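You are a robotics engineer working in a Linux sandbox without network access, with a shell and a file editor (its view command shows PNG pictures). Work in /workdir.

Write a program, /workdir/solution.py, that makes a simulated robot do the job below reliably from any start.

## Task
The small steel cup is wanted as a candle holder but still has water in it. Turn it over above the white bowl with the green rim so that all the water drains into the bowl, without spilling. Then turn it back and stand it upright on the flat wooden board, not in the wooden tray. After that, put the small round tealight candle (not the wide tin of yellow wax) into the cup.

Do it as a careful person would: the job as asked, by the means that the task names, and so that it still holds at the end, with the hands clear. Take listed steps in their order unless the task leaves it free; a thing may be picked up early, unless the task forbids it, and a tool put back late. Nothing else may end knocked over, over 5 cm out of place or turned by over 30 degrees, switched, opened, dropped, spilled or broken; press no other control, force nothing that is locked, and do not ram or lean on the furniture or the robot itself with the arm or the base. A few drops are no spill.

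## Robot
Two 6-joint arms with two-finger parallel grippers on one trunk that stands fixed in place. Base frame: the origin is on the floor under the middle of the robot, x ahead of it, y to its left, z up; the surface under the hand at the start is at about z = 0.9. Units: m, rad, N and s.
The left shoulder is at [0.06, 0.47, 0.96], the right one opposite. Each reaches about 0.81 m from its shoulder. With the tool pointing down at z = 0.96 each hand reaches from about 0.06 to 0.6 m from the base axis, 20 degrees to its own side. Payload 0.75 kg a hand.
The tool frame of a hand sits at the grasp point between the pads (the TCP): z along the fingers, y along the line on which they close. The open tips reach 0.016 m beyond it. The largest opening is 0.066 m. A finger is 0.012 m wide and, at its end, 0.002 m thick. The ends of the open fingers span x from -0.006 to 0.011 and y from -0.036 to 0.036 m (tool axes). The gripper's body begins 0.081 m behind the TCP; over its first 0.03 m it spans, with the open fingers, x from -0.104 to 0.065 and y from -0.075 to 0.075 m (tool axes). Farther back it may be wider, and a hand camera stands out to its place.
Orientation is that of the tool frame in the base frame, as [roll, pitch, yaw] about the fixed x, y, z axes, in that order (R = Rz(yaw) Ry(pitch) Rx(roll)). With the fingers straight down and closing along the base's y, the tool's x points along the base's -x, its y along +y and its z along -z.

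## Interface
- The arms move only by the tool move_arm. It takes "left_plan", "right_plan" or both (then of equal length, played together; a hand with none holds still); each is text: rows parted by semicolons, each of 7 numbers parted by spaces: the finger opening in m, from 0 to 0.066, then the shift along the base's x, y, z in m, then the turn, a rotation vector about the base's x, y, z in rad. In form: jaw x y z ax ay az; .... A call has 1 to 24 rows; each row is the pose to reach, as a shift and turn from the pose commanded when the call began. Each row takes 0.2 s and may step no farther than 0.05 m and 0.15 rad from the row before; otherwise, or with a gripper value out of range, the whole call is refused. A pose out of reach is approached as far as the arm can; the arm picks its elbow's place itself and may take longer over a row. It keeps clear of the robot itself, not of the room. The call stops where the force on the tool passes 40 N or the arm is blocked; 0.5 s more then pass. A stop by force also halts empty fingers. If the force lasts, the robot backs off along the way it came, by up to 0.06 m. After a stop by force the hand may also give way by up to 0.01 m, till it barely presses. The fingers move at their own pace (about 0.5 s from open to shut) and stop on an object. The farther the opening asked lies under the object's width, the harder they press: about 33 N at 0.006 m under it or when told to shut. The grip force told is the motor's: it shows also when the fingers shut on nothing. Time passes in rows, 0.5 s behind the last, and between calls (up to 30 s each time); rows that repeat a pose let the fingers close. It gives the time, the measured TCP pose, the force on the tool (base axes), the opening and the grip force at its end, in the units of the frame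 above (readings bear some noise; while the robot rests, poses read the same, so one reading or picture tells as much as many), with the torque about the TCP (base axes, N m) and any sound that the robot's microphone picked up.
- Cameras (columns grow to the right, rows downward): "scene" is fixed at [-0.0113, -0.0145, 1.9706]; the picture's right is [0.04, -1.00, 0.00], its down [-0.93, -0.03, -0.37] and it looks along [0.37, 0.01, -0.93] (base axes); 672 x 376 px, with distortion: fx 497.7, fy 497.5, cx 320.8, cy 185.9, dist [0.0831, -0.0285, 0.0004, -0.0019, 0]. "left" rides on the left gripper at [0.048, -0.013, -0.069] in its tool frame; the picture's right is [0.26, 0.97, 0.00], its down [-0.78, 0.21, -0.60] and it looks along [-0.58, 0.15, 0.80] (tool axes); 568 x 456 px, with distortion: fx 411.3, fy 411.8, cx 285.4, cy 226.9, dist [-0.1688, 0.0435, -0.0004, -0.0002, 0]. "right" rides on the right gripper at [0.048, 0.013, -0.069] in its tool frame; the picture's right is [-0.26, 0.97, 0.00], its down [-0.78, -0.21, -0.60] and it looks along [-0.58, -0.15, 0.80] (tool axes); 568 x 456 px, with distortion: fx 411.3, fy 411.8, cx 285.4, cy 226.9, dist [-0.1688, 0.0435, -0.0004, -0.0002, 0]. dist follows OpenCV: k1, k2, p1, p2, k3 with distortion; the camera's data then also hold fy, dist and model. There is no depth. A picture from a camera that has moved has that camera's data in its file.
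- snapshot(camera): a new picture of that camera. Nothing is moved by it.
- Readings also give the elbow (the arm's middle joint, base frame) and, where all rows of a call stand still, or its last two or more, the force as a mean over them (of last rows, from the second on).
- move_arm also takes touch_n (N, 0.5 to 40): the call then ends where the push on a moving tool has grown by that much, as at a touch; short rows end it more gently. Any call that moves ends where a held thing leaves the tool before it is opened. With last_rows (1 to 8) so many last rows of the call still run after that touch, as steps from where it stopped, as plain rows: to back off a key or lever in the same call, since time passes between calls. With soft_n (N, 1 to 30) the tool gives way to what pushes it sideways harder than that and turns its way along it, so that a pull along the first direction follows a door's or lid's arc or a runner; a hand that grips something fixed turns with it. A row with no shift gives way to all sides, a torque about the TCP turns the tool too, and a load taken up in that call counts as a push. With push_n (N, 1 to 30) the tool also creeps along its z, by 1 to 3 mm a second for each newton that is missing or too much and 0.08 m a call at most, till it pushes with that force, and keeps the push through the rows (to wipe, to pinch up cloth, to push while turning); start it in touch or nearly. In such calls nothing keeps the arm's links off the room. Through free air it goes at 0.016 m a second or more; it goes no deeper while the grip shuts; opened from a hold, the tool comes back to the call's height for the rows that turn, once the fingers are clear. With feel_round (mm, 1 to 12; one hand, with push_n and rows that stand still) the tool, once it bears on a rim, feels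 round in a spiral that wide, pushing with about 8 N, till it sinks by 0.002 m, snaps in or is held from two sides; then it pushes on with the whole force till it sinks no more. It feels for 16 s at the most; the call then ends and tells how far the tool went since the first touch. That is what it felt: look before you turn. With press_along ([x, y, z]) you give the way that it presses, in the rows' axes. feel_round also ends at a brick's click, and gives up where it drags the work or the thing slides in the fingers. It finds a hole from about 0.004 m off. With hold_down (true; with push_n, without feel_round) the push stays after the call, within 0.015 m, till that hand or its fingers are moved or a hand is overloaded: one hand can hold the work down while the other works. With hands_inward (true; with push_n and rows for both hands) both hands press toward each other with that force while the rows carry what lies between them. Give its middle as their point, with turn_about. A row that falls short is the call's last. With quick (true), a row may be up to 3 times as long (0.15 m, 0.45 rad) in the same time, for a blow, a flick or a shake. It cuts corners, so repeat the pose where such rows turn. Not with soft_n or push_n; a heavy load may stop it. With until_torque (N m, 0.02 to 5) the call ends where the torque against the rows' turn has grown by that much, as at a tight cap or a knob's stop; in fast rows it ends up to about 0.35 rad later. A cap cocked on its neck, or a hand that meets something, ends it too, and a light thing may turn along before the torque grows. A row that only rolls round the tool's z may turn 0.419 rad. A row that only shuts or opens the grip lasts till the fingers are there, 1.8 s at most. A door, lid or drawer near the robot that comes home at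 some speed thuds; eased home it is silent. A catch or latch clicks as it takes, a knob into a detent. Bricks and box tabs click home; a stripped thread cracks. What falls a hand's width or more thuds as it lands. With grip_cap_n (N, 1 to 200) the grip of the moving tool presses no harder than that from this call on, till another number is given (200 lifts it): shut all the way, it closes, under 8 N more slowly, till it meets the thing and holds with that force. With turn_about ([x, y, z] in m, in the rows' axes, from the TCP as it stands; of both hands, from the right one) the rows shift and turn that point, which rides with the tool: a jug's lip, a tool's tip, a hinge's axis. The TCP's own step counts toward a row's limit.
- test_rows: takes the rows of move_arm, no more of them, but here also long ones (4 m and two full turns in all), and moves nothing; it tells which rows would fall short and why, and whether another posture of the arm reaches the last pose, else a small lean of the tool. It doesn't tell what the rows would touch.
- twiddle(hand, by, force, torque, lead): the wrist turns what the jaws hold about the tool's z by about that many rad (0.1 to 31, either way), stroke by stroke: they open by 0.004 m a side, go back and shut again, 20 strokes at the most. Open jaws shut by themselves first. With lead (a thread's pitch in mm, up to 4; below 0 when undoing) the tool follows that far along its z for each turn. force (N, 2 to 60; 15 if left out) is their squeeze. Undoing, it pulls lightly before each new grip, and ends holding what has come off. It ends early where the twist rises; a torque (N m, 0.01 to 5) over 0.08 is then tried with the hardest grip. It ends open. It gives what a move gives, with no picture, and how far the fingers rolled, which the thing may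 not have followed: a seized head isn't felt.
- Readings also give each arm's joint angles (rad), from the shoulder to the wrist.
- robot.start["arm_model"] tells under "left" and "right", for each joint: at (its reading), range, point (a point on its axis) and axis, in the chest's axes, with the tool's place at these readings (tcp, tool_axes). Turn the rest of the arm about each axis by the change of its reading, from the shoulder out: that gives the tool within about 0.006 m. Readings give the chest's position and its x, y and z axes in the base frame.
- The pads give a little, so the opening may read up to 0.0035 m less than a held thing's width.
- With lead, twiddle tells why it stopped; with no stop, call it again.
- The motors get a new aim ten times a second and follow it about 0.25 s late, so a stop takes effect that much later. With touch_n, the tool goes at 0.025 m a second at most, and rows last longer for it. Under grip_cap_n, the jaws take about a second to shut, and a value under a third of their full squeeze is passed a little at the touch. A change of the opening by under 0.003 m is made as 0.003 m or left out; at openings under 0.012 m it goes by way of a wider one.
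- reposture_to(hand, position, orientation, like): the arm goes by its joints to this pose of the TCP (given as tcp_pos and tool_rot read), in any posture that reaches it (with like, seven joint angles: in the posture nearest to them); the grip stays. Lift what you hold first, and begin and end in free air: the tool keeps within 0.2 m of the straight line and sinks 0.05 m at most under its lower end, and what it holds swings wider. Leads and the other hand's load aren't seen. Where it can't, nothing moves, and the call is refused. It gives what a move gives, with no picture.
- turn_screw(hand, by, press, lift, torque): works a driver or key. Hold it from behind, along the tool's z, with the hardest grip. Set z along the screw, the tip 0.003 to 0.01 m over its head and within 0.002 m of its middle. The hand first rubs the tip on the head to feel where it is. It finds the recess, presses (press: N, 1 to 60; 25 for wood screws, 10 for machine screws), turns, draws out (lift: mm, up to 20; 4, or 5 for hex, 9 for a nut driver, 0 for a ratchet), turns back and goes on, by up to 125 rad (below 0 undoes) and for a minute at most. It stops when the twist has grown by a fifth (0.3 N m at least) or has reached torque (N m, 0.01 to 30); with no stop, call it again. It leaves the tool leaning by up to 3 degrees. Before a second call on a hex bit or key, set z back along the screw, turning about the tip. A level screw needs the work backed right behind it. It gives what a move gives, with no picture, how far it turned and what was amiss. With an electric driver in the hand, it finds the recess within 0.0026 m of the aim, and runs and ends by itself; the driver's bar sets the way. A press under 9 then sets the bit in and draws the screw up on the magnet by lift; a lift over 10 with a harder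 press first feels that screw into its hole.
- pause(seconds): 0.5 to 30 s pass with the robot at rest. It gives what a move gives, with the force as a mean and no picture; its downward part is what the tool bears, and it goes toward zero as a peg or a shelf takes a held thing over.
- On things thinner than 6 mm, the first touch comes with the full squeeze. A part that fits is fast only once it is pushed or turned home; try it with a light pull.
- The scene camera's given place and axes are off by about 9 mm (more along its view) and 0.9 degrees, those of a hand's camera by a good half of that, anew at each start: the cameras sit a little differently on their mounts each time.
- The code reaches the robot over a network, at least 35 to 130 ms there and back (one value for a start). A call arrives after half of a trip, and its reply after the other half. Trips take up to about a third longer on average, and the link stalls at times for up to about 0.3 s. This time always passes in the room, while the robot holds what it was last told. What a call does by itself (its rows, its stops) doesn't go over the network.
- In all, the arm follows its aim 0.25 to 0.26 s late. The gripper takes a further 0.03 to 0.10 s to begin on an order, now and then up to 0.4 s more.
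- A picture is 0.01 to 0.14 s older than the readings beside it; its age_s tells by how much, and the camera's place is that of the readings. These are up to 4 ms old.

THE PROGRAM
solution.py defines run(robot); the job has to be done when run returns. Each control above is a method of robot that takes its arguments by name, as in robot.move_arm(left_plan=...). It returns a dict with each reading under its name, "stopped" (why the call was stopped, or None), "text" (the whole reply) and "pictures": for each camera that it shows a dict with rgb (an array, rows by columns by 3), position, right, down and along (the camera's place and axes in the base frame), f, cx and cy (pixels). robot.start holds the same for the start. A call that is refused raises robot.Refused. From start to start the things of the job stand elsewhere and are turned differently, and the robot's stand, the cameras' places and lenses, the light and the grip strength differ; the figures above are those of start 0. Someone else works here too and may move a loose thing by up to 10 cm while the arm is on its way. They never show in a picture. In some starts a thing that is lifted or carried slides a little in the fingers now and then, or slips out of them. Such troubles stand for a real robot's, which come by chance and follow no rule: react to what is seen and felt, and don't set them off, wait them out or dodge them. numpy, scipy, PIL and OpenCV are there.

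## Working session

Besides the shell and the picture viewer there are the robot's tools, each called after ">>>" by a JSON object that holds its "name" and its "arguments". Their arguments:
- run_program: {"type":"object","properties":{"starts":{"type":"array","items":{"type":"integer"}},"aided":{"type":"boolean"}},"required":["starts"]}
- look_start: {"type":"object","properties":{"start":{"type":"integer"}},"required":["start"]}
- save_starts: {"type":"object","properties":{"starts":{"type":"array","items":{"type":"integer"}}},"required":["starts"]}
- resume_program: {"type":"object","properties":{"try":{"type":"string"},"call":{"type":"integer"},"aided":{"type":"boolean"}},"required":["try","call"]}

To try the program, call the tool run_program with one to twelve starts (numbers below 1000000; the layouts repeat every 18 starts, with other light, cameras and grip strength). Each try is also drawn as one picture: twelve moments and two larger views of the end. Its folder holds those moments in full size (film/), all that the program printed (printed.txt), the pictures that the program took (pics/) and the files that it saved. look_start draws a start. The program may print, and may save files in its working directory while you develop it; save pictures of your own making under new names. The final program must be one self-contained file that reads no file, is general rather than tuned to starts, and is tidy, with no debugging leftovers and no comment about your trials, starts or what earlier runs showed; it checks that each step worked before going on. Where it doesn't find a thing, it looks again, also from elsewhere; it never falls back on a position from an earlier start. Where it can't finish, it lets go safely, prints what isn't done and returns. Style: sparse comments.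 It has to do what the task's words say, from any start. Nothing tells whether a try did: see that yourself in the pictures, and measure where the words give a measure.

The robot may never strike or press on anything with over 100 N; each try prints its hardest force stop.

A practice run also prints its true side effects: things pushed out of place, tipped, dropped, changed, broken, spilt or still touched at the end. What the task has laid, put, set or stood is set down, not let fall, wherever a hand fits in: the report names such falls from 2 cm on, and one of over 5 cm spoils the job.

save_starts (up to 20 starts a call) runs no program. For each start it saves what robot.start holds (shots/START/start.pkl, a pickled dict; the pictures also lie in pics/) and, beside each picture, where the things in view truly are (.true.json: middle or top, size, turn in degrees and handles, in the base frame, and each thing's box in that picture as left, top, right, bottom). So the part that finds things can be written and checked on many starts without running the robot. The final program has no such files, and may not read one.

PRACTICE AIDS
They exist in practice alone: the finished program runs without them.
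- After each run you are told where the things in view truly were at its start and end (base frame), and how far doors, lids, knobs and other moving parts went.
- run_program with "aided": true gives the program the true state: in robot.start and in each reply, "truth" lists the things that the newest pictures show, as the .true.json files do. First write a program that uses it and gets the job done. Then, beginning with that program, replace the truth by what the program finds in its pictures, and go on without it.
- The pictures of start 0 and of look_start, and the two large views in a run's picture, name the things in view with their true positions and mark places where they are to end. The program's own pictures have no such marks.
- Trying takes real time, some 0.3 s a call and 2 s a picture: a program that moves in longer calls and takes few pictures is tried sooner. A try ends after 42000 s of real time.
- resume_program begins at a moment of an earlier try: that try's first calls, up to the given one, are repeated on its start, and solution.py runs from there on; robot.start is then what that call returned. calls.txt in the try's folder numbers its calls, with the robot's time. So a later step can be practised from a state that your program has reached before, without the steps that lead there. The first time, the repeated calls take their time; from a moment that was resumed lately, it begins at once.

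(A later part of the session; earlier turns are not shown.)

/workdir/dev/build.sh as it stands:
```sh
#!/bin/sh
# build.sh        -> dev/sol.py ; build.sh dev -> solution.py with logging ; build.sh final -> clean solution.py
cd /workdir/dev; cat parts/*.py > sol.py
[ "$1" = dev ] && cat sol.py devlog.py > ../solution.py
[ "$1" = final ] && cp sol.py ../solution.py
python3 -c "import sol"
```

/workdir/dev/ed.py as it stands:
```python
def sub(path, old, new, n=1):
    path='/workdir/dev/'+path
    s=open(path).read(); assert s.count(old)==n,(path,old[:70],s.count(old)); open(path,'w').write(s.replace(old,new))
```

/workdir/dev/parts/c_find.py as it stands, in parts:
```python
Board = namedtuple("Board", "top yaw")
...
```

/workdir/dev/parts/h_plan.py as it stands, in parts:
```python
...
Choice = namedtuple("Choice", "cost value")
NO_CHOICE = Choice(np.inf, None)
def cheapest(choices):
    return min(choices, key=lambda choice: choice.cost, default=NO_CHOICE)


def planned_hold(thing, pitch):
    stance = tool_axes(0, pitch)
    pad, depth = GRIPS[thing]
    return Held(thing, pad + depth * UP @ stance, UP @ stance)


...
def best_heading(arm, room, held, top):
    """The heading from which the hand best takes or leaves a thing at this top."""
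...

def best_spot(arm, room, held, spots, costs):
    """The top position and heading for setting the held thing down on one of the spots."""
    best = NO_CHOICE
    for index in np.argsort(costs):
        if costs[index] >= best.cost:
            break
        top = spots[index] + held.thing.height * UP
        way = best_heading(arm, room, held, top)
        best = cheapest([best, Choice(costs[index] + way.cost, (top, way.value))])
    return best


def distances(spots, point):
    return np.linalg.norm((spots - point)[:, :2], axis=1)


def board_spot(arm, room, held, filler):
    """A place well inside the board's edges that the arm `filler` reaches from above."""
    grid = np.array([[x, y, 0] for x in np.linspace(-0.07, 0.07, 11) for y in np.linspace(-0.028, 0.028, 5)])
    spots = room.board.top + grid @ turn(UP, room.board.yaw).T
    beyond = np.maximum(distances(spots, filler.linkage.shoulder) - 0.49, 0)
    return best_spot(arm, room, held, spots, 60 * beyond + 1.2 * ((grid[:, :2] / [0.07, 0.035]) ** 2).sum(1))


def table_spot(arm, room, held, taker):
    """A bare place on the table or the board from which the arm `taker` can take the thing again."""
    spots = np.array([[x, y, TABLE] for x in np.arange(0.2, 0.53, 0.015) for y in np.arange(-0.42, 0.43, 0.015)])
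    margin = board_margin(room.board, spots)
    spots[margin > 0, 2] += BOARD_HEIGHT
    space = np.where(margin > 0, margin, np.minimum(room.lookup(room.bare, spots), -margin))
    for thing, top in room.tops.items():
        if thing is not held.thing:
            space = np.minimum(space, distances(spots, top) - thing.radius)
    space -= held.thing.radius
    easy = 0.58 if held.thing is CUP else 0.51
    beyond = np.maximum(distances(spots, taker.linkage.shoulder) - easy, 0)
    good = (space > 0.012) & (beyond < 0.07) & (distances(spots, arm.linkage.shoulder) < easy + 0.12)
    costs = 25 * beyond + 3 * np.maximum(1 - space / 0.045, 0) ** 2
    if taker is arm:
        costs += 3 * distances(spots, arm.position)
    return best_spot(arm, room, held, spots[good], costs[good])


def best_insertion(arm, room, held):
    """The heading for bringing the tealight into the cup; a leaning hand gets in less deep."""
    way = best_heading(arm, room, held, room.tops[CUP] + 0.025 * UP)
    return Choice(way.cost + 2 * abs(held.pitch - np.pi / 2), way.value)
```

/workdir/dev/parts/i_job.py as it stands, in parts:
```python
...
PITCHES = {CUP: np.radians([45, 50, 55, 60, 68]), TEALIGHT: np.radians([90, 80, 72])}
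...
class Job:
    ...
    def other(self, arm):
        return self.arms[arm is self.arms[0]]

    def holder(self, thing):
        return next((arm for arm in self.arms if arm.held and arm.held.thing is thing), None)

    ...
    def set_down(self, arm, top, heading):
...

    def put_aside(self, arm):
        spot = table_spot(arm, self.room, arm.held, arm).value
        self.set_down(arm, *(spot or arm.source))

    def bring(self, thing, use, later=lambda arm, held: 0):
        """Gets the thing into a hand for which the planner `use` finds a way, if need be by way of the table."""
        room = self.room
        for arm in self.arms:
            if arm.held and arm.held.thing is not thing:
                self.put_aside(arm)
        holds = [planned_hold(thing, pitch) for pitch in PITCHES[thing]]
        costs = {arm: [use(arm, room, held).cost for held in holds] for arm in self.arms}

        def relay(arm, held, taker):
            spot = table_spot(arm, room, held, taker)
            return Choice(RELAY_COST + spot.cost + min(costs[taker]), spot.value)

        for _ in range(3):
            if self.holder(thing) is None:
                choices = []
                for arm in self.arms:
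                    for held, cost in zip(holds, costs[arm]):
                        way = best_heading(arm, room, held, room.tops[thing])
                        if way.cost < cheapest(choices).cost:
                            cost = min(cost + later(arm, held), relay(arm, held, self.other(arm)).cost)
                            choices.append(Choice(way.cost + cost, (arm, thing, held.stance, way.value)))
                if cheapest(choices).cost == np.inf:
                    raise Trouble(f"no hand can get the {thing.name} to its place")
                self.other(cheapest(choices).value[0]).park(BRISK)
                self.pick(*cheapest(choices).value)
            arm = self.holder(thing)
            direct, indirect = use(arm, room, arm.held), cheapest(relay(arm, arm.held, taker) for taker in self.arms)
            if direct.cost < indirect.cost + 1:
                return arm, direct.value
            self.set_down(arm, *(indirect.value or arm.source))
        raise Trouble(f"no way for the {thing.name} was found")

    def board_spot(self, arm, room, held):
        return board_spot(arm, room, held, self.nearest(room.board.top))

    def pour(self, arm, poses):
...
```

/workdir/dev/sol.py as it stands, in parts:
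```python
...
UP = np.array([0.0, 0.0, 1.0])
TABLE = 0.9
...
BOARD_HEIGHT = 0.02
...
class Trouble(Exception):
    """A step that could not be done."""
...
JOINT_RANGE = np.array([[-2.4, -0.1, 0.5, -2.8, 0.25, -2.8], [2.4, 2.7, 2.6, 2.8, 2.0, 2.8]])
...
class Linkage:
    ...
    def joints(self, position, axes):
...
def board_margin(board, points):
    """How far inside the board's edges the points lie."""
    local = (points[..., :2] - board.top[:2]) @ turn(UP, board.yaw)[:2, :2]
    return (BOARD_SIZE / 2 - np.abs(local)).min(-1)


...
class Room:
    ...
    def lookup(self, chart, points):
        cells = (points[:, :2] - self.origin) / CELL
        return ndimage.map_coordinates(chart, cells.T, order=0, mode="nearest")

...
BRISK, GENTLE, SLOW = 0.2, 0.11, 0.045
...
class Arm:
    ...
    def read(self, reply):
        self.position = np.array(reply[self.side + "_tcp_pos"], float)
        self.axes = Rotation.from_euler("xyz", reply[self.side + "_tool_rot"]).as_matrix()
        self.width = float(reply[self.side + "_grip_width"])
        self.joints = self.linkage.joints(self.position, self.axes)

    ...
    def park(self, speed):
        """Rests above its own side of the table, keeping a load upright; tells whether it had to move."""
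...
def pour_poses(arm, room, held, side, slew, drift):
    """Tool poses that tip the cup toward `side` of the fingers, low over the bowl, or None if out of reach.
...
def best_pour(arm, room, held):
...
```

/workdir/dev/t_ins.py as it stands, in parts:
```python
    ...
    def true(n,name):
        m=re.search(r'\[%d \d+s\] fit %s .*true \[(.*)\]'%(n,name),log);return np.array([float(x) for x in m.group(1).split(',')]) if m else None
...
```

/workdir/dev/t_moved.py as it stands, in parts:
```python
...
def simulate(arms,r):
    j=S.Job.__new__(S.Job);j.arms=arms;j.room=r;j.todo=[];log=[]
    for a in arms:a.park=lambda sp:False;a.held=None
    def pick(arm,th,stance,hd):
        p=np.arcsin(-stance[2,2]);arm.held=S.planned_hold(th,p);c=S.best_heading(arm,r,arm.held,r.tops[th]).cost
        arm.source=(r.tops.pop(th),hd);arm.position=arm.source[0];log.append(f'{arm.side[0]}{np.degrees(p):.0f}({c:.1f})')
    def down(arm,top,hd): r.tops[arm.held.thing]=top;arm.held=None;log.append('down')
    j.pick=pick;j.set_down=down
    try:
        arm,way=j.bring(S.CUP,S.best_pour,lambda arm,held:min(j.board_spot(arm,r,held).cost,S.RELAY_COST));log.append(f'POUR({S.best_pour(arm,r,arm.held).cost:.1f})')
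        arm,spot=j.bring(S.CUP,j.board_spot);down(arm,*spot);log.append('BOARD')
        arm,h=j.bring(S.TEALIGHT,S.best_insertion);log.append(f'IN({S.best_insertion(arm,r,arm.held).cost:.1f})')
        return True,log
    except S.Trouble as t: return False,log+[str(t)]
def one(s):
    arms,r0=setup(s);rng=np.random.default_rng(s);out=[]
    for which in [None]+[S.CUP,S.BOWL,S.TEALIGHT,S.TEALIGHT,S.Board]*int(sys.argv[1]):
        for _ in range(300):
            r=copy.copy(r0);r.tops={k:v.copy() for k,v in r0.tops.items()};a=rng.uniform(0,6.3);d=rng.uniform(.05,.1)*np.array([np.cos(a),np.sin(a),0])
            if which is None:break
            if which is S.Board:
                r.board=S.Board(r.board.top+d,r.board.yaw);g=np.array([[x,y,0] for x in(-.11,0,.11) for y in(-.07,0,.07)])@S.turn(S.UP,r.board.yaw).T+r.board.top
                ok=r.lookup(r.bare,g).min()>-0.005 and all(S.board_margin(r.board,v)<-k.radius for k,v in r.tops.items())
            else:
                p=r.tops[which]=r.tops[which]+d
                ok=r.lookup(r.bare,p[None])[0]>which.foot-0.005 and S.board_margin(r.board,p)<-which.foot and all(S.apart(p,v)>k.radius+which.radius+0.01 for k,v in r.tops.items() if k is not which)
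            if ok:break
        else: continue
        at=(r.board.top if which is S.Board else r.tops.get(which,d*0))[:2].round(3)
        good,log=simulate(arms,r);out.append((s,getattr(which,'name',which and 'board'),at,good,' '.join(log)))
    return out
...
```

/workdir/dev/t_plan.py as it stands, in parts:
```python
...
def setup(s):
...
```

```bash
cd /workdir/dev; python3 - <<'E'
from ed import sub
sub('parts/h_plan.py','''def best_spot(arm, room, held, spots, costs):
    """The top position and heading for setting the held thing down on one of the spots."""
    best = NO_CHOICE
    for index in np.argsort(costs):
        if costs[index] >= best.cost:
            break
        top = spots[index] + held.thing.height * UP
        way = best_heading(arm, room, held, top)
        best = cheapest([best, Choice(costs[index] + way.cost, (top, way.value))])
    return best


def distances(spots, point):
    return np.linalg.norm((spots - point)[:, :2], axis=1)
''','''def distances(spots, point):
    return np.linalg.norm((spots - point)[:, :2], axis=1)


def best_spot(arm, room, held, spots, costs, spacing, later=lambda top: 0):
    """The top position and heading for setting the held thing down on one of the spots."""
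    best, costs = NO_CHOICE, costs.copy()
    while costs.min() < best.cost:
        index = costs.argmin()
        top = spots[index] + held.thing.height * UP
        way = best_heading(arm, room, held, top)
        if costs[index] + way.cost < best.cost:
            best = cheapest([best, Choice(costs[index] + way.cost + later(top), (top, way.value))])
        costs[distances(spots, top) < spacing] = np.inf
    return best
''')
sub('parts/h_plan.py','''[0.07, 0.035]) ** 2).sum(1))''','''[0.07, 0.035]) ** 2).sum(1), 0.01)''')
s=open('parts/h_plan.py').read()
a=s.index('def table_spot');b=s.index('def best_insertion')
s=s[:a]+'''def free_spot(arm, room, held, start, later=lambda top: 0):
    """A bare place on the table or the board for leaving the thing for a while, not far from `start`."""
    spots = np.array([[x, y, TABLE] for x in np.arange(0.2, 0.56, 0.012) for y in np.arange(-0.42, 0.43, 0.012)])
    margin = board_margin(room.board, spots)
    spots[margin > 0, 2] += BOARD_HEIGHT
    space = np.where(margin > 0, margin, np.minimum(room.lookup(room.bare, spots), -margin))
    for thing, top in room.tops.items():
        if thing is not held.thing:
            space = np.minimum(space, distances(spots, top) - thing.radius)
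    space -= held.thing.radius
    costs = 2 * distances(spots, start) + 3 * np.maximum(1 - space / 0.045, 0) ** 2
    return best_spot(arm, room, held, spots, np.where(space > 0.012, costs, np.inf), 0.028, later)


'''+s[b:]
open('parts/h_plan.py','w').write(s)
s=open('parts/i_job.py').read()
a=s.index('    def put_aside');b=s.index('    def board_spot')
s=s[:a]+'''    def put_aside(self, arm):
        self.set_down(arm, *(free_spot(arm, self.room, arm.held, arm.position).value or arm.source))

    def bring(self, thing, use, later=lambda arm, held: 0):
        """Gets the thing into a hand for which the planner `use` finds a way, if need be by way of the table."""
        room = self.room
        for arm in self.arms:
            if arm.held and arm.held.thing is not thing:
                self.put_aside(arm)
        holds = [planned_hold(thing, pitch) for pitch in PITCHES[thing]]
        uses = {(arm, held): use(arm, room, held).cost for arm in self.arms for held in holds}
        uses = {grasp: cost + later(*grasp) if cost < np.inf else cost for grasp, cost in uses.items()}
        least = min(uses.values())
        if least == np.inf:
            raise Trouble(f"the place for the {thing.name} is out of reach")

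        def retake(top):
            best = np.inf
            for (arm, held), cost in sorted(uses.items(), key=lambda item: item[1]):
                if cost < best:
                    best = min(best, cost + best_heading(arm, room, held, top).cost)
            return best - least

        def onward(arm, held, cost, start):
            """The cost of going on with this hold, with the spot for a change of grip if that is better."""
            if cost < least + REGRIP_COST:
                return Choice(cost, None)
            spot = free_spot(arm, room, held, start, retake)
            return cheapest([Choice(cost, None), Choice(least + REGRIP_COST + spot.cost, spot.value)])

        for _ in range(3):
            if self.holder(thing) is None:
                best, top = NO_CHOICE, room.tops[thing]
                ways = {grasp: best_heading(grasp[0], room, grasp[1], top) for grasp in uses}
                for (arm, held), way in sorted(ways.items(), key=lambda item: item[1].cost + uses[item[0]]):
                    if way.cost + min(uses[arm, held], least + REGRIP_COST) < best.cost:
                        cost = way.cost + onward(arm, held, uses[arm, held], top).cost
                        best = cheapest([best, Choice(cost, (arm, thing, held.stance, way.value))])
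                if best.value is None:
                    raise Trouble(f"no hand can get the {thing.name} to its place")
                self.other(best.value[0]).park(BRISK)
                self.pick(*best.value)
            arm = self.holder(thing)
            direct = use(arm, room, arm.held)
            spot = onward(arm, arm.held, direct.cost - 1, arm.position).value
            if spot is None and direct.value is not None:
                return arm, direct.value
            self.set_down(arm, *(spot or arm.source))
        raise Trouble(f"no way for the {thing.name} was found")

'''+s[b:]
s=s.replace('RELAY_COST','REGRIP_COST')
open('parts/i_job.py','w').write(s)
E
./build.sh; sed -i 's/RELAY_COST/REGRIP_COST/; s/Pool(4)/Pool(2)/' t_moved.py t_choice.py
sed -i 's/good,log=simulate(arms,r);/t0=time.time();good,log=simulate(arms,r);log.append(f"{time.time()-t0:.0f}s");/' t_moved.py
time OMP_NUM_THREADS=1 timeout 570 python3 t_moved.py 1
```

```text
0 None [-0. -0.] True l50(0.3) POUR(0.0) down r68(1.7) down BOARD r90(0.6) IN(1.2) 5s
1 None [-0. -0.] True l45(0.1) POUR(0.0) down BOARD r90(0.0) IN(1.2) 3s
2 None [-0.  0.] True r45(1.0) POUR(0.0) down BOARD r90(0.0) IN(1.2) 3s
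3 None [0. 0.] True l45(1.5) POUR(0.1) down BOARD r80(0.0) IN(1.6) 4s
4 None [ 0. -0.] True l45(0.1) POUR(0.0) down r60(0.0) down BOARD r72(6.6) IN(2.0) 3s
4 cup [0.34 0.14] True l45(0.1) POUR(0.0) down r60(0.0) down BOARD r72(6.6) IN(2.0) 3s
4 bowl [0.48 0.03] True r45(0.0) POUR(0.3) down BOARD r72(6.6) IN(2.0) 3s
4 tealight [ 0.53 -0.15] True l45(0.1) POUR(0.0) down r60(0.0) down BOARD r72(11.7) IN(2.0) 3s
4 board [ 0.41 -0.26] True l45(0.1) POUR(0.0) down r60(0.0) down BOARD r72(6.6) IN(2.0) 3s
5 None [ 0. -0.] True l60(2.9) POUR(0.2) down BOARD r80(0.0) IN(1.6) 2s
5 bowl [0.58 0.11] True l55(3.6) POUR(0.5) down BOARD r80(0.0) IN(1.6) 1s
5 board [ 0.39 -0.15] True l55(3.6) POUR(0.0) down BOARD r80(0.0) IN(1.6) 3s
6 None [-0. -0.] True l60(0.4) down r45(0.1) POUR(0.0) down BOARD r80(0.2) IN(1.6) 5s
7 None [-0. -0.] True l45(0.1) POUR(0.0) down BOARD r72(0.3) IN(2.0) 4s
8 None [-0.  0.] True l45(0.2) POUR(0.2) down r60(0.0) down BOARD r90(0.0) IN(1.2) 2s
8 bowl [ 0.58 -0.02] False the place for the cup is out of reach 0s
9 None [ 0. -0.] True l55(0.1) POUR(0.0) down BOARD l90(0.0) down r72(0.0) IN(2.0) 5s
10 None [ 0. -0.] True l45(0.1) POUR(0.0) down BOARD r72(0.1) IN(2.0) 3s
11 None [0. 0.] True l55(0.1) POUR(0.0) down BOARD r80(0.3) IN(1.6) 3s
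11 bowl [0.54 0.2 ] True l45(0.1) POUR(8.9) down BOARD r80(0.3) IN(1.6) 1s
12 None [-0.  0.] True l45(0.3) POUR(-0.0) down BOARD l80(0.0) down r90(0.1) IN(1.2) 5s
13 None [ 0. -0.] True l45(0.7) POUR(0.0) down BOARD r90(0.0) IN(1.2) 3s
14 None [ 0. -0.] True l45(1.0) POUR(0.0) down BOARD r72(0.9) IN(2.0) 3s
15 None [-0. -0.] True l45(0.1) POUR(0.4) down BOARD r80(0.1) IN(1.6) 1s
16 None [-0. -0.] True l45(0.1) POUR(0.0) down BOARD r90(0.0) IN(1.2) 3s
17 None [ 0. -0.] True l68(1.9) POUR(0.3) down r68(0.0) down BOARD r90(0.0) IN(1.2) 4s
105 106
real	3m16.598s
user	6m26.661s
sys	0m1.876s
```

```bash
cd /workdir/dev; cat > t_reach.py <<'E'
from t_plan import *
for s in range(18):
    T={t['name']:t['centre'][:2] for t in json.load(open(f'/workdir/shots/{s}/pics/000_scene.true.json'))['things'] if 'centre' in t}
    print(s,T['soup bowl'],T['steel cup'],T['dry cheese board'],T['tealight'])
arms,r=setup(0);r.low[:]=1;r.tall[:]=1;r.board=S.Board(np.array([0,0,.92]),0);a=arms[0]
for d in np.arange(0.3,0.8,0.04):
    r.tops={S.BOWL:np.r_[a.linkage.shoulder[:2]+d*np.array([.8,-.6]),.955]}
    print(round(d,2),[round(S.best_pour(a,r,S.planned_hold(S.CUP,np.radians(p))).cost,1) for p in(40,45,50,55,60,68)])
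E
python3 t_reach.py
```

```text
0 [0.467, 0.028] [0.375, 0.148] [0.452, -0.213] [0.322, -0.05]
1 [0.545, 0.202] [0.389, 0.182] [0.428, -0.168] [0.342, -0.022]
2 [0.502, -0.09] [0.456, 0.11] [0.364, -0.321] [0.28, -0.149]
3 [0.458, 0.113] [0.467, 0.26] [0.417, -0.165] [0.285, 0.027]
4 [0.532, 0.072] [0.283, 0.146] [0.337, -0.26] [0.509, -0.099]
5 [0.513, 0.085] [0.386, 0.261] [0.355, -0.11] [0.255, 0.056]
6 [0.492, -0.059] [0.389, 0.22] [0.411, -0.248] [0.368, -0.014]
7 [0.435, 0.057] [0.323, 0.199] [0.388, -0.193] [0.292, 0.085]
8 [0.529, 0.031] [0.37, 0.075] [0.347, -0.296] [0.368, -0.138]
9 [0.474, 0.135] [0.308, 0.178] [0.347, -0.119] [0.316, 0.105]
10 [0.522, 0.097] [0.298, 0.196] [0.388, -0.161] [0.394, 0.035]
11 [0.491, 0.176] [0.362, 0.153] [0.348, -0.115] [0.312, 0.052]
12 [0.535, 0.156] [0.244, 0.226] [0.327, -0.176] [0.401, 0.106]
13 [0.567, 0.175] [0.343, 0.225] [0.401, -0.212] [0.305, -0.049]
14 [0.546, 0.123] [0.565, 0.328] [0.403, -0.109] [0.29, 0.107]
15 [0.583, 0.073] [0.374, 0.18] [0.404, -0.186] [0.397, -0.011]
16 [0.54, 0.114] [0.406, 0.021] [0.4, -0.231] [0.242, -0.095]
17 [0.468, 0.1] [0.507, 0.273] [0.392, -0.247] [0.323, -0.105]
0.3 [np.float64(0.4), np.float64(0.3), np.float64(0.3), np.float64(0.6), np.float64(1.1), np.float64(1.9)]
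0.34 [np.float64(0.4), np.float64(0.2), np.float64(0.2), np.float64(0.4), np.float64(0.8), np.float64(1.7)]
0.38 [np.float64(0.6), np.float64(0.2), np.float64(0.1), np.float64(0.3), np.float64(0.6), np.float64(1.8)]
0.42 [np.float64(0.4), np.float64(0.2), np.float64(0.0), np.float64(0.1), np.float64(0.3), np.float64(1.0)]
0.46 [np.float64(0.4), np.float64(0.2), np.float64(0.0), np.float64(0.0), np.float64(0.1), np.float64(0.6)]
0.5 [np.float64(0.4), np.float64(0.1), np.float64(0.0), np.float64(0.0), np.float64(0.0), np.float64(0.4)]
0.54 [np.float64(0.3), np.float64(0.0), np.float64(-0.0), np.float64(0.0), np.float64(0.0), np.float64(0.3)]
0.58 [np.float64(0.1), np.float64(-0.0), np.float64(0.0), np.float64(0.0), np.float64(0.0), np.float64(0.4)]
0.62 [np.float64(0.1), np.float64(0.0), np.float64(0.1), np.float64(0.3), np.float64(0.7), inf]
0.66 [np.float64(0.2), np.float64(0.5), np.float64(1.0), inf, inf, inf]
0.7 [inf, inf, inf, inf, inf, inf]
0.74 [inf, inf, inf, inf, inf, inf]
0.78 [inf, inf, inf, inf, inf, inf]
```

```bash
cd /workdir/dev; cat > t_reach2.py <<'E'
from t_plan import *
from itertools import product
arms,r=setup(0);r.low[:]=1;r.tall[:]=1;r.board=S.Board(np.array([0,0,.92]),0);a=arms[0]
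for lo in (0.5,0.3):
  S.JOINT_RANGE[0,2]=lo
  for d in (0.66,0.68,0.70,0.72,0.74):
    r.tops={S.BOWL:np.r_[a.linkage.shoulder[:2]+d*np.array([.8,-.6]),.955]}
    for p in (45,):
        h=S.planned_hold(S.CUP,np.radians(p));ok=[]
        for side,slew,drift in product((30,45,58,70,80),(-10,0,7,14,28),(0,0.2,0.45,0.7)):
            ps=S.pour_poses(a,r,h,-np.radians(side),np.radians(slew),drift)
            if ps:
                j=np.abs(np.diff([a.linkage.joints(*q) for q in ps],axis=0)).max()
                if j<0.6: ok.append((side,slew,drift,round(float(j),2)))
        print(lo,d,p,len(ok),ok[:9])
E
python3 t_reach2.py
```

```text
0.5 0.66 45 27 [(58, -10, 0.45, 0.34), (58, -10, 0.7, 0.19), (58, 0, 0.2, 0.53), (58, 0, 0.45, 0.24), (58, 7, 0.2, 0.38), (58, 7, 0.45, 0.2), (58, 14, 0.2, 0.29), (70, -10, 0.7, 0.24), (70, 0, 0.45, 0.29)]
0.5 0.68 45 12 [(70, -10, 0.7, 0.23), (70, 0, 0.45, 0.28), (70, 7, 0.2, 0.4), (70, 7, 0.45, 0.23), (70, 14, 0.2, 0.3), (80, 0, 0.45, 0.34), (80, 0, 0.7, 0.21), (80, 7, 0.45, 0.26), (80, 7, 0.7, 0.18)]
0.5 0.7 45 0 []
0.5 0.72 45 0 []
0.5 0.74 45 0 []
0.3 0.66 45 32 [(58, -10, 0.45, 0.34), (58, -10, 0.7, 0.19), (58, 0, 0.2, 0.53), (58, 0, 0.45, 0.24), (58, 0, 0.7, 0.17), (58, 7, 0.2, 0.38), (58, 7, 0.45, 0.2), (58, 14, 0.2, 0.29), (58, 14, 0.45, 0.2)]
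0.3 0.68 45 22 [(58, -10, 0.45, 0.33), (58, 0, 0.2, 0.52), (58, 7, 0.2, 0.37), (70, -10, 0.7, 0.23), (70, 0, 0.45, 0.28), (70, 0, 0.7, 0.18), (70, 7, 0.2, 0.4), (70, 7, 0.45, 0.23), (70, 7, 0.7, 0.16)]
0.3 0.7 45 7 [(80, -10, 0.7, 0.3), (80, 0, 0.45, 0.33), (80, 0, 0.7, 0.21), (80, 7, 0.45, 0.25), (80, 7, 0.7, 0.18), (80, 14, 0.2, 0.32), (80, 14, 0.45, 0.2)]
0.3 0.72 45 0 []
0.3 0.74 45 0 []
```

```bash
cd /workdir/dev && ./build.sh dev && wc -l parts/*.py ../solution.py && cat parts/i_job.py
```

```text
    55 parts/a_head.py
   102 parts/b_view.py
   115 parts/c_find.py
   188 parts/d_fit.py
   127 parts/e_kin.py
    64 parts/f_room.py
   197 parts/g_arm.py
   137 parts/h_plan.py
   409 parts/i_job.py
  1470 ../solution.py
  2864 total


# ---------------------------------------------------------------- the job

PITCHES = {CUP: np.radians([45, 50, 55, 60, 68]), TEALIGHT: np.radians([90, 80, 72])}
GRIP_FORCE = {CUP: 200, TEALIGHT: 12}
WIDE = 0.055  # how far a hand may find a thing from where the scene camera showed it
REGRIP_COST = 2.5
PATIENCE = 10


class Job:
    def __init__(self, robot):
        self.robot = robot
        self.arms = [Arm(robot, "left"), Arm(robot, "right")]
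        self.room = Room()
        self.shift = np.zeros(3)  # from where the scene camera shows things to where the hands find them
        self.doubt = np.zeros(3)  # a further shift, large and so far seen only once
        self.board_view = None
        self.todo = [self.prepare, self.empty_cup, self.stand_cup, self.insert_tealight, self.confirm]

    def other(self, arm):
        return self.arms[arm is self.arms[0]]

    def holder(self, thing):
        return next((arm for arm in self.arms if arm.held and arm.held.thing is thing), None)

    def nearest(self, point):
        return min(self.arms, key=lambda arm: apart(arm.linkage.shoulder, point))

    def pace(self, arm):
        return GENTLE if arm.held and self.empty_cup in self.todo else BRISK

    # Looking

    def scene(self):
        view = View(self.robot.snapshot(camera="scene")["pictures"]["scene"], fixed=True)
        view.position = view.position + self.shift
        for arm in self.arms:
            arm.hide_from(view)
        return view

    def views(self):
        """The scene camera's view with the hands out of the way, then views from the free hands."""
        for arm in self.arms:
            arm.park(self.pace(arm))
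        yield self.scene()
        for arm in self.arms:
            for heading in () if arm.held else (0.9, 0.45, 1.3, 0.0):
                axes = tool_axes(-arm.window * heading, np.pi / 2)
                arm.move((arm.linkage.shoulder + 0.3 * ahead_of(axes) + 0.2 * UP, axes))
                yield arm.view()
            arm.park(self.pace(arm))

    def notice(self, view, thing, within=np.inf):
        """Notes where the thing shows in the view, if `within` that distance of its last place."""
        room = self.room
        if thing is Board:
            if self.board_lies(view):
                return True
            board = find_board(view, 1 if view.fixed else 3) if within == np.inf else None
            if board:
                room.board, self.board_view = board, view if view.fixed else None
            return board is not None
        tops = []
        for top in find_round(view, thing):
            if all(apart(top, at) > other.radius for other, at in room.tops.items() if other.radius > thing.radius):
                raised = top + BOARD_HEIGHT * (view.position - top) / (view.position[2] - top[2])
                tops.append(raised if room.board and board_margin(room.board, raised) > 0 else top)
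        for reach in (min(within, 0.03), min(within, 0.13), within):
            for top in tops:
                if reach == np.inf or thing in room.tops and apart(top, room.tops[thing]) < reach:
                    room.tops[thing] = top
                    return True
        return False

    def survey(self, *wanted):
        """Makes sure where the things are that no hand holds."""
        view = self.scene()
        missing = [thing for thing in wanted if not self.holder(thing) and not self.notice(view, thing, 0.03)]
        for view in self.views() if missing else ():
            missing = [thing for thing in missing if not self.notice(view, thing)]
            if not missing:
                break
        if missing:
            raise Trouble("can't find the " + " or the ".join(getattr(thing, "name", "board") for thing in missing))

    def register(self, thing, top):
        """Notes where a hand has seen the thing. Unless it may have been moved, all the rest is shifted along."""
        by = np.r_[(top - self.room.tops[thing])[:2], 0]
        if np.linalg.norm(by) < 0.028 or apart(by, self.doubt) < 0.018:
            self.shift, self.doubt = self.shift + by, np.zeros(3)
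            self.room.shift(by)
        else:
            self.doubt = by
        self.room.tops[thing][:2] = top[:2]

    def board_lies(self, view):
        """Whether the board's grain and edges show where they did."""
        if not view.fixed or self.board_view is None:
            return False
        self.board_view.position = view.position
        return likeness(self.board_view, view, board_margin(self.room.board, MAP) > -0.01) > 0.4

    def cup_stands(self):
        self.survey(Board, CUP)
        return not self.holder(CUP) and board_margin(self.room.board, self.room.tops[CUP]) > CUP.radius

    def tealight_inside(self, arm):
        """Looks into the standing cup with a free hand."""
        rim, up = self.room.tops[CUP], UP
        holds = [planned_hold(TEALIGHT, pitch) for pitch in PITCHES[TEALIGHT]]
        cost, heading, held = min(((*best_insertion(arm, self.room, held), held) for held in holds), key=lambda way: way[0])
        if heading is None:
            raise Trouble("the cup is out of reach")
        axes = turn(UP, heading) @ held.stance
        for search, back in ((WIDE, [0.015, 0, -0.075]), (0.015, [-0.004, 0, -0.042])):
            arm.travel(rim + axes @ back, axes, speed=GENTLE)
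            arm.grip(OPEN)
            seen = arm.look(CUP, rim, search, up)
            if seen is None or seen.axis[2] < np.cos(0.25):
                raise Trouble("the cup does not stand where it was")
            rim, up = seen.top, unit(up + seen.axis)
        self.room.tops[CUP] = rim
        return arm.look(TEALIGHT, rim - 0.032 * up, 0.006, up, lean=0.05, height=0.006) is not None

    # Taking and leaving

    def close_in(self, arm, thing, level):
        """Brings the open fingers before the thing, look by look; gives its top, its axis and the tool's axes."""
        top, up, axes = self.room.tops[thing], UP, level
        arm.travel(approach(thing, top, axes)[0], axes)
        for search in (WIDE, 0.02, 0.02, 0.02, 0.02):
            seen = arm.look(thing, top, search, up)
            if seen is None:
                raise Trouble(f"the {thing.name} is not where it was seen")
            settled = search < WIDE and np.linalg.norm(seen.top - top) < 0.007
            top, up = seen.top, unit(up + seen.axis)
            axes = swing(UP, up) @ level
            near, before = approach(thing, top, axes, up)[1:3]
            if settled:
                arm.move((before, axes), speed=SLOW, within=0.003)
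                seen = arm.look(thing, top, 0.012, up)
                if seen and np.linalg.norm(seen.top - top) < 0.012:
                    return seen.top, up, axes
            arm.move((near, axes), speed=GENTLE, within=0.004)
        raise Trouble(f"the {thing.name} can't be made out")

    def pick(self, arm, thing, stance, heading):
        arm.grip(OPEN)
        top, up, axes = self.close_in(arm, thing, turn(UP, heading) @ stance)
        self.register(thing, top)
        before, grasp = approach(thing, top, axes, up)[2:]
        if abs((before - arm.position) @ axes[:, 1]) > (0.0015 if thing is CUP else 0.003):
            arm.move((before, axes), speed=SLOW, within=0.002)
        arm.move((grasp, axes), speed=SLOW, within=0.002)
        arm.grip(0, GRIP_FORCE[thing])
        if not 1.5 * thing.radius < arm.width < 2.2 * thing.radius:
            arm.grip(OPEN)
            raise Trouble(f"the fingers did not close on the {thing.name}")
        arm.held, arm.source = Held(thing, (top - arm.position) @ arm.axes, up @ arm.axes), (top, heading)
        del self.room.tops[thing]
        arm.move((arm.position + 0.025 * UP, axes), speed=SLOW)
        arm.check_hold()
        if not arm.held.secure():
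            self.set_down(arm, top, heading)
            raise Trouble(f"the {thing.name} did not sit well in the fingers")

    def set_down(self, arm, top, heading):
        far = apart(top, arm.position + arm.axes @ arm.held.top) > 0.03
        above = np.r_[top[:2], CARRY + 0.015 if far else top[2] + 0.035]
        arm.travel(*arm.held.pose(above, heading), speed=self.pace(arm))
        arm.check_hold()
        arm.move(arm.held.pose(top + 0.018 * UP, heading), speed=0.7 * GENTLE, within=0.004)
        if board_margin(self.room.board, top) > 0 and self.board_view and not self.board_lies(self.scene()):
            raise Trouble("the board has been moved")
        pitch = arm.held.pitch
        arm.check_hold()
        held = arm.held
        if abs(held.pitch - pitch) > 0.1:
            arm.move(held.pose(top + 0.018 * UP, heading), speed=0.7 * GENTLE, within=0.004)
        if not arm.lower(0.055):
            raise Trouble(f"nothing bears the {held.thing.name}")
        top, axes = arm.position + arm.axes @ held.top, arm.axes
        arm.grip(OPEN)
        self.room.tops[held.thing] = top
        near, before = approach(held.thing, top, axes)[1:3]
        arm.move((before + 0.004 * UP, axes), (near + 0.01 * UP, axes), speed=0.7 * GENTLE)
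        seen = arm.look(held.thing, top, 0.02)
        if seen is None or seen.axis[2] < np.cos(0.25):
            raise Trouble(f"the {held.thing.name} does not stand where it was left")
        self.room.tops[held.thing] = seen.top

    def put_aside(self, arm):
        self.set_down(arm, *(free_spot(arm, self.room, arm.held, arm.position).value or arm.source))

    def bring(self, thing, use, later=lambda arm, held: 0):
        """Gets the thing into a hand for which the planner `use` finds a way, if need be by way of the table."""
        room = self.room
        for arm in self.arms:
            if arm.held and arm.held.thing is not thing:
                self.put_aside(arm)
        holds = [planned_hold(thing, pitch) for pitch in PITCHES[thing]]
        uses = {(arm, held): use(arm, room, held).cost for arm in self.arms for held in holds}
        uses = {grasp: cost + later(*grasp) if cost < np.inf else cost for grasp, cost in uses.items()}
        least = min(uses.values())
        if least == np.inf:
            raise Trouble(f"the place for the {thing.name} is out of reach")

        def retake(top):
            best = np.inf
            for (arm, held), cost in sorted(uses.items(), key=lambda item: item[1]):
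                if cost < best:
                    best = min(best, cost + best_heading(arm, room, held, top).cost)
            return best - least

        def onward(arm, held, cost, start):
            """The cost of going on with this hold, with the spot for a change of grip if that is better."""
            if cost < least + REGRIP_COST:
                return Choice(cost, None)
            spot = free_spot(arm, room, held, start, retake)
            return cheapest([Choice(cost, None), Choice(least + REGRIP_COST + spot.cost, spot.value)])

        for _ in range(3):
            if self.holder(thing) is None:
                best, top = NO_CHOICE, room.tops[thing]
                ways = {grasp: best_heading(grasp[0], room, grasp[1], top) for grasp in uses}
                for (arm, held), way in sorted(ways.items(), key=lambda item: item[1].cost + uses[item[0]]):
                    if way.cost + min(uses[arm, held], least + REGRIP_COST) < best.cost:
                        cost = way.cost + onward(arm, held, uses[arm, held], top).cost
                        best = cheapest([best, Choice(cost, (arm, thing, held.stance, way.value))])
                if best.value is None:
                    raise Trouble(f"no hand can get the {thing.name} to its place")
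                self.other(best.value[0]).park(BRISK)
                self.pick(*best.value)
            arm = self.holder(thing)
            direct = use(arm, room, arm.held)
            spot = onward(arm, arm.held, direct.cost - 1, arm.position).value
            if spot is None and direct.value is not None:
                return arm, direct.value
            self.set_down(arm, *(spot or arm.source))
        raise Trouble(f"no way for the {thing.name} was found")

    def board_spot(self, arm, room, held):
        return board_spot(arm, room, held, self.nearest(room.board.top))

    def pour(self, arm, poses):
        """Turns the cup over through the poses, lets it drain and turns it back."""
        arc = np.cumsum([0] + [np.linalg.norm(rotvec(b[1] @ a[1].T)) for a, b in zip(poses, poses[1:])])
        path = CubicSpline(arc, [arm.linkage.joints(*pose) for pose in poses])

        def sweep(end):
            steps = np.linspace(0, arc[-1], 100)
            start = steps[np.linalg.norm(path(steps) - arm.joints, axis=1).argmin()]
            arm.follow(path(np.linspace(start, end, int(abs(end - start) / 0.125) + 2)[1:]))

        try:
            sweep(arc[np.searchsorted(POUR_TILTS, 2.05)])
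            sweep(arc[-1])
            arm.read(self.robot.pause(seconds=1.5))
            arm.check_hold()
            if arm.empty() or (arm.axes @ arm.held.axis)[2] > np.cos(2.2):
                raise Trouble("the cup did not turn over")
            self.todo.remove(self.empty_cup)
        finally:
            sweep(0)
        self.robot.pause(seconds=1)

    def let_in(self, arm, rim, heading):
        """Lowers the tealight as far into the cup as the fingers can open there, and lets it go."""
        held = arm.held
        position, axes = held.pose(rim, heading)
        inside = position + (rim - position - axes @ GRIPS[TEALIGHT][0]) * UP - 0.002 * UP
        arm.move((inside + 0.009 * UP, axes), speed=SLOW, within=0.002)
        for rise in (0, 0.005, 0.01):
            arm.move((inside + rise * UP, axes), speed=SLOW)
            if arm.position[2] > inside[2] + rise + 0.006:
                raise Trouble("the tealight does not go in")
            arm.grip(arm.width + 0.005, GRIP_FORCE[TEALIGHT])
            # Closing again shows whether it has gone, and keeps the fingers from catching the cup.
            arm.grip(TEALIGHT.radius, GRIP_FORCE[TEALIGHT])
            if arm.width < 1.6 * TEALIGHT.radius:
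                return arm.move((inside + 0.03 * UP, axes), speed=SLOW)
            arm.held = held
        raise Trouble("the fingers can't open in the cup")

    # The steps

    def prepare(self):
        """find the things"""
        for arm in self.arms:
            arm.park(BRISK)
            arm.calibrate()
        self.survey(Board, BOWL, CUP, TEALIGHT)
        self.room.chart(self.scene())

    def empty_cup(self):
        """empty the cup into the bowl"""
        room = self.room
        self.survey(BOWL, CUP)
        arm, way = self.bring(CUP, best_pour, lambda arm, held: min(self.board_spot(arm, room, held).cost, REGRIP_COST))
        arm.travel(*bowl_lookout(arm, room, pour_poses(arm, room, arm.held, *way)[0][1]), speed=GENTLE)
        for search in (WIDE, 0.02, 0.02, 0.02):
            arm.check_hold()
            seen = arm.look(BOWL, room.tops[BOWL], search)
            if seen is None:
                raise Trouble("the bowl is not where it was seen")
            bowl = arm.levelled(seen.top, seen.axis)
            settled = search < WIDE and apart(bowl, room.tops[BOWL]) < 0.012
            self.register(BOWL, bowl)
            poses = pour_poses(arm, room, arm.held, *way)
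            if poses is None or not arm.held.secure():
                raise Trouble("the cup can't be turned over as it is held")
            if settled and np.linalg.norm(rotvec(poses[0][1] @ arm.axes.T)) < 0.1:
                return self.pour(arm, poses)
            arm.move((poses[0][0] + 0.012 * UP, poses[0][1]), speed=GENTLE, within=0.006)
        raise Trouble("the bowl can't be made out")

    def stand_cup(self):
        """stand the cup on the board"""
        if self.holder(CUP):
            self.holder(CUP).check_hold()
        if self.cup_stands():
            return
        arm, spot = self.bring(CUP, self.board_spot)
        self.set_down(arm, *spot)
        arm.park(BRISK)
        if not self.cup_stands():
            raise Trouble("the cup is not well on the board")

    def insert_tealight(self):
        """put the tealight into the cup"""
        room = self.room
        if not self.cup_stands():
            self.todo.insert(0, self.stand_cup)
            raise Trouble("the cup has left its place on the board")
        if TEALIGHT not in room.tops and not self.holder(TEALIGHT) and self.tealight_inside(self.nearest(room.tops[CUP])):
            return
        self.survey(TEALIGHT)
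        arm, heading = self.bring(TEALIGHT, best_insertion)
        rim, up, axes = room.tops[CUP], UP, turn(UP, heading) @ arm.held.stance
        arm.travel(rim - axes @ [0.02, 0.065 * arm.window, 0.085], axes)
        for search, height in ((WIDE, 0.04), (0.02, 0.028), (0.012, 0.028), (0.012, 0.028), (0.012, 0.028)):
            arm.check_hold()
            seen = arm.look(CUP, rim, search, up)
            if seen is None:
                raise Trouble("the cup is not where it was seen")
            up = unit(up + seen.axis)
            rim = room.tops[CUP] = arm.levelled(seen.top, up)
            if search < 0.02 and apart(rim, arm.position + arm.axes @ arm.held.top) < 0.004:
                break
            arm.move(arm.held.pose(rim + height * UP, heading), speed=GENTLE, within=0.002)
        else:
            raise Trouble("the tealight does not come over the cup")
        self.let_in(arm, rim, heading)
        if not self.tealight_inside(arm):
            raise Trouble("the tealight does not show in the cup")

    def confirm(self):
        """check the result"""
        for arm in self.arms:
            arm.park(BRISK)
        if not self.cup_stands():
            self.todo.insert(0, self.stand_cup)
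            raise Trouble("the cup has left its place on the board")

    # When something goes wrong

    def recover(self):
        """Takes stock of the hands and withdraws those that hold nothing."""
        reply = self.robot.pause(seconds=0.8)
        for arm in self.arms:
            arm.read(reply)
            if arm.held is None or arm.empty():
                arm.held = None
                arm.park(BRISK)
                arm.grip(OPEN)

    def give_up(self):
        for arm in self.arms:
            if arm.held:
                attempt(self.robot, lambda: self.put_aside(arm))
        attempt(self.robot, self.recover)
        print("Not done:", "; ".join(step.__doc__ for step in self.todo))


def attempt(robot, action):
    """Tells whether the action went through."""
    try:
        action()
        return True
    except (Trouble, robot.Refused) as trouble:
        print(trouble)
        return False


def run(robot):
    job = Job(robot)
    setbacks = 0
    while job.todo:
        step = job.todo[0]
        if attempt(robot, step):
            job.todo = [later for later in job.todo if later != step]
            continue
        setbacks += 1
        if setbacks > PATIENCE:
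            return job.give_up()
        attempt(robot, job.recover)
    print("The job is done.")
```

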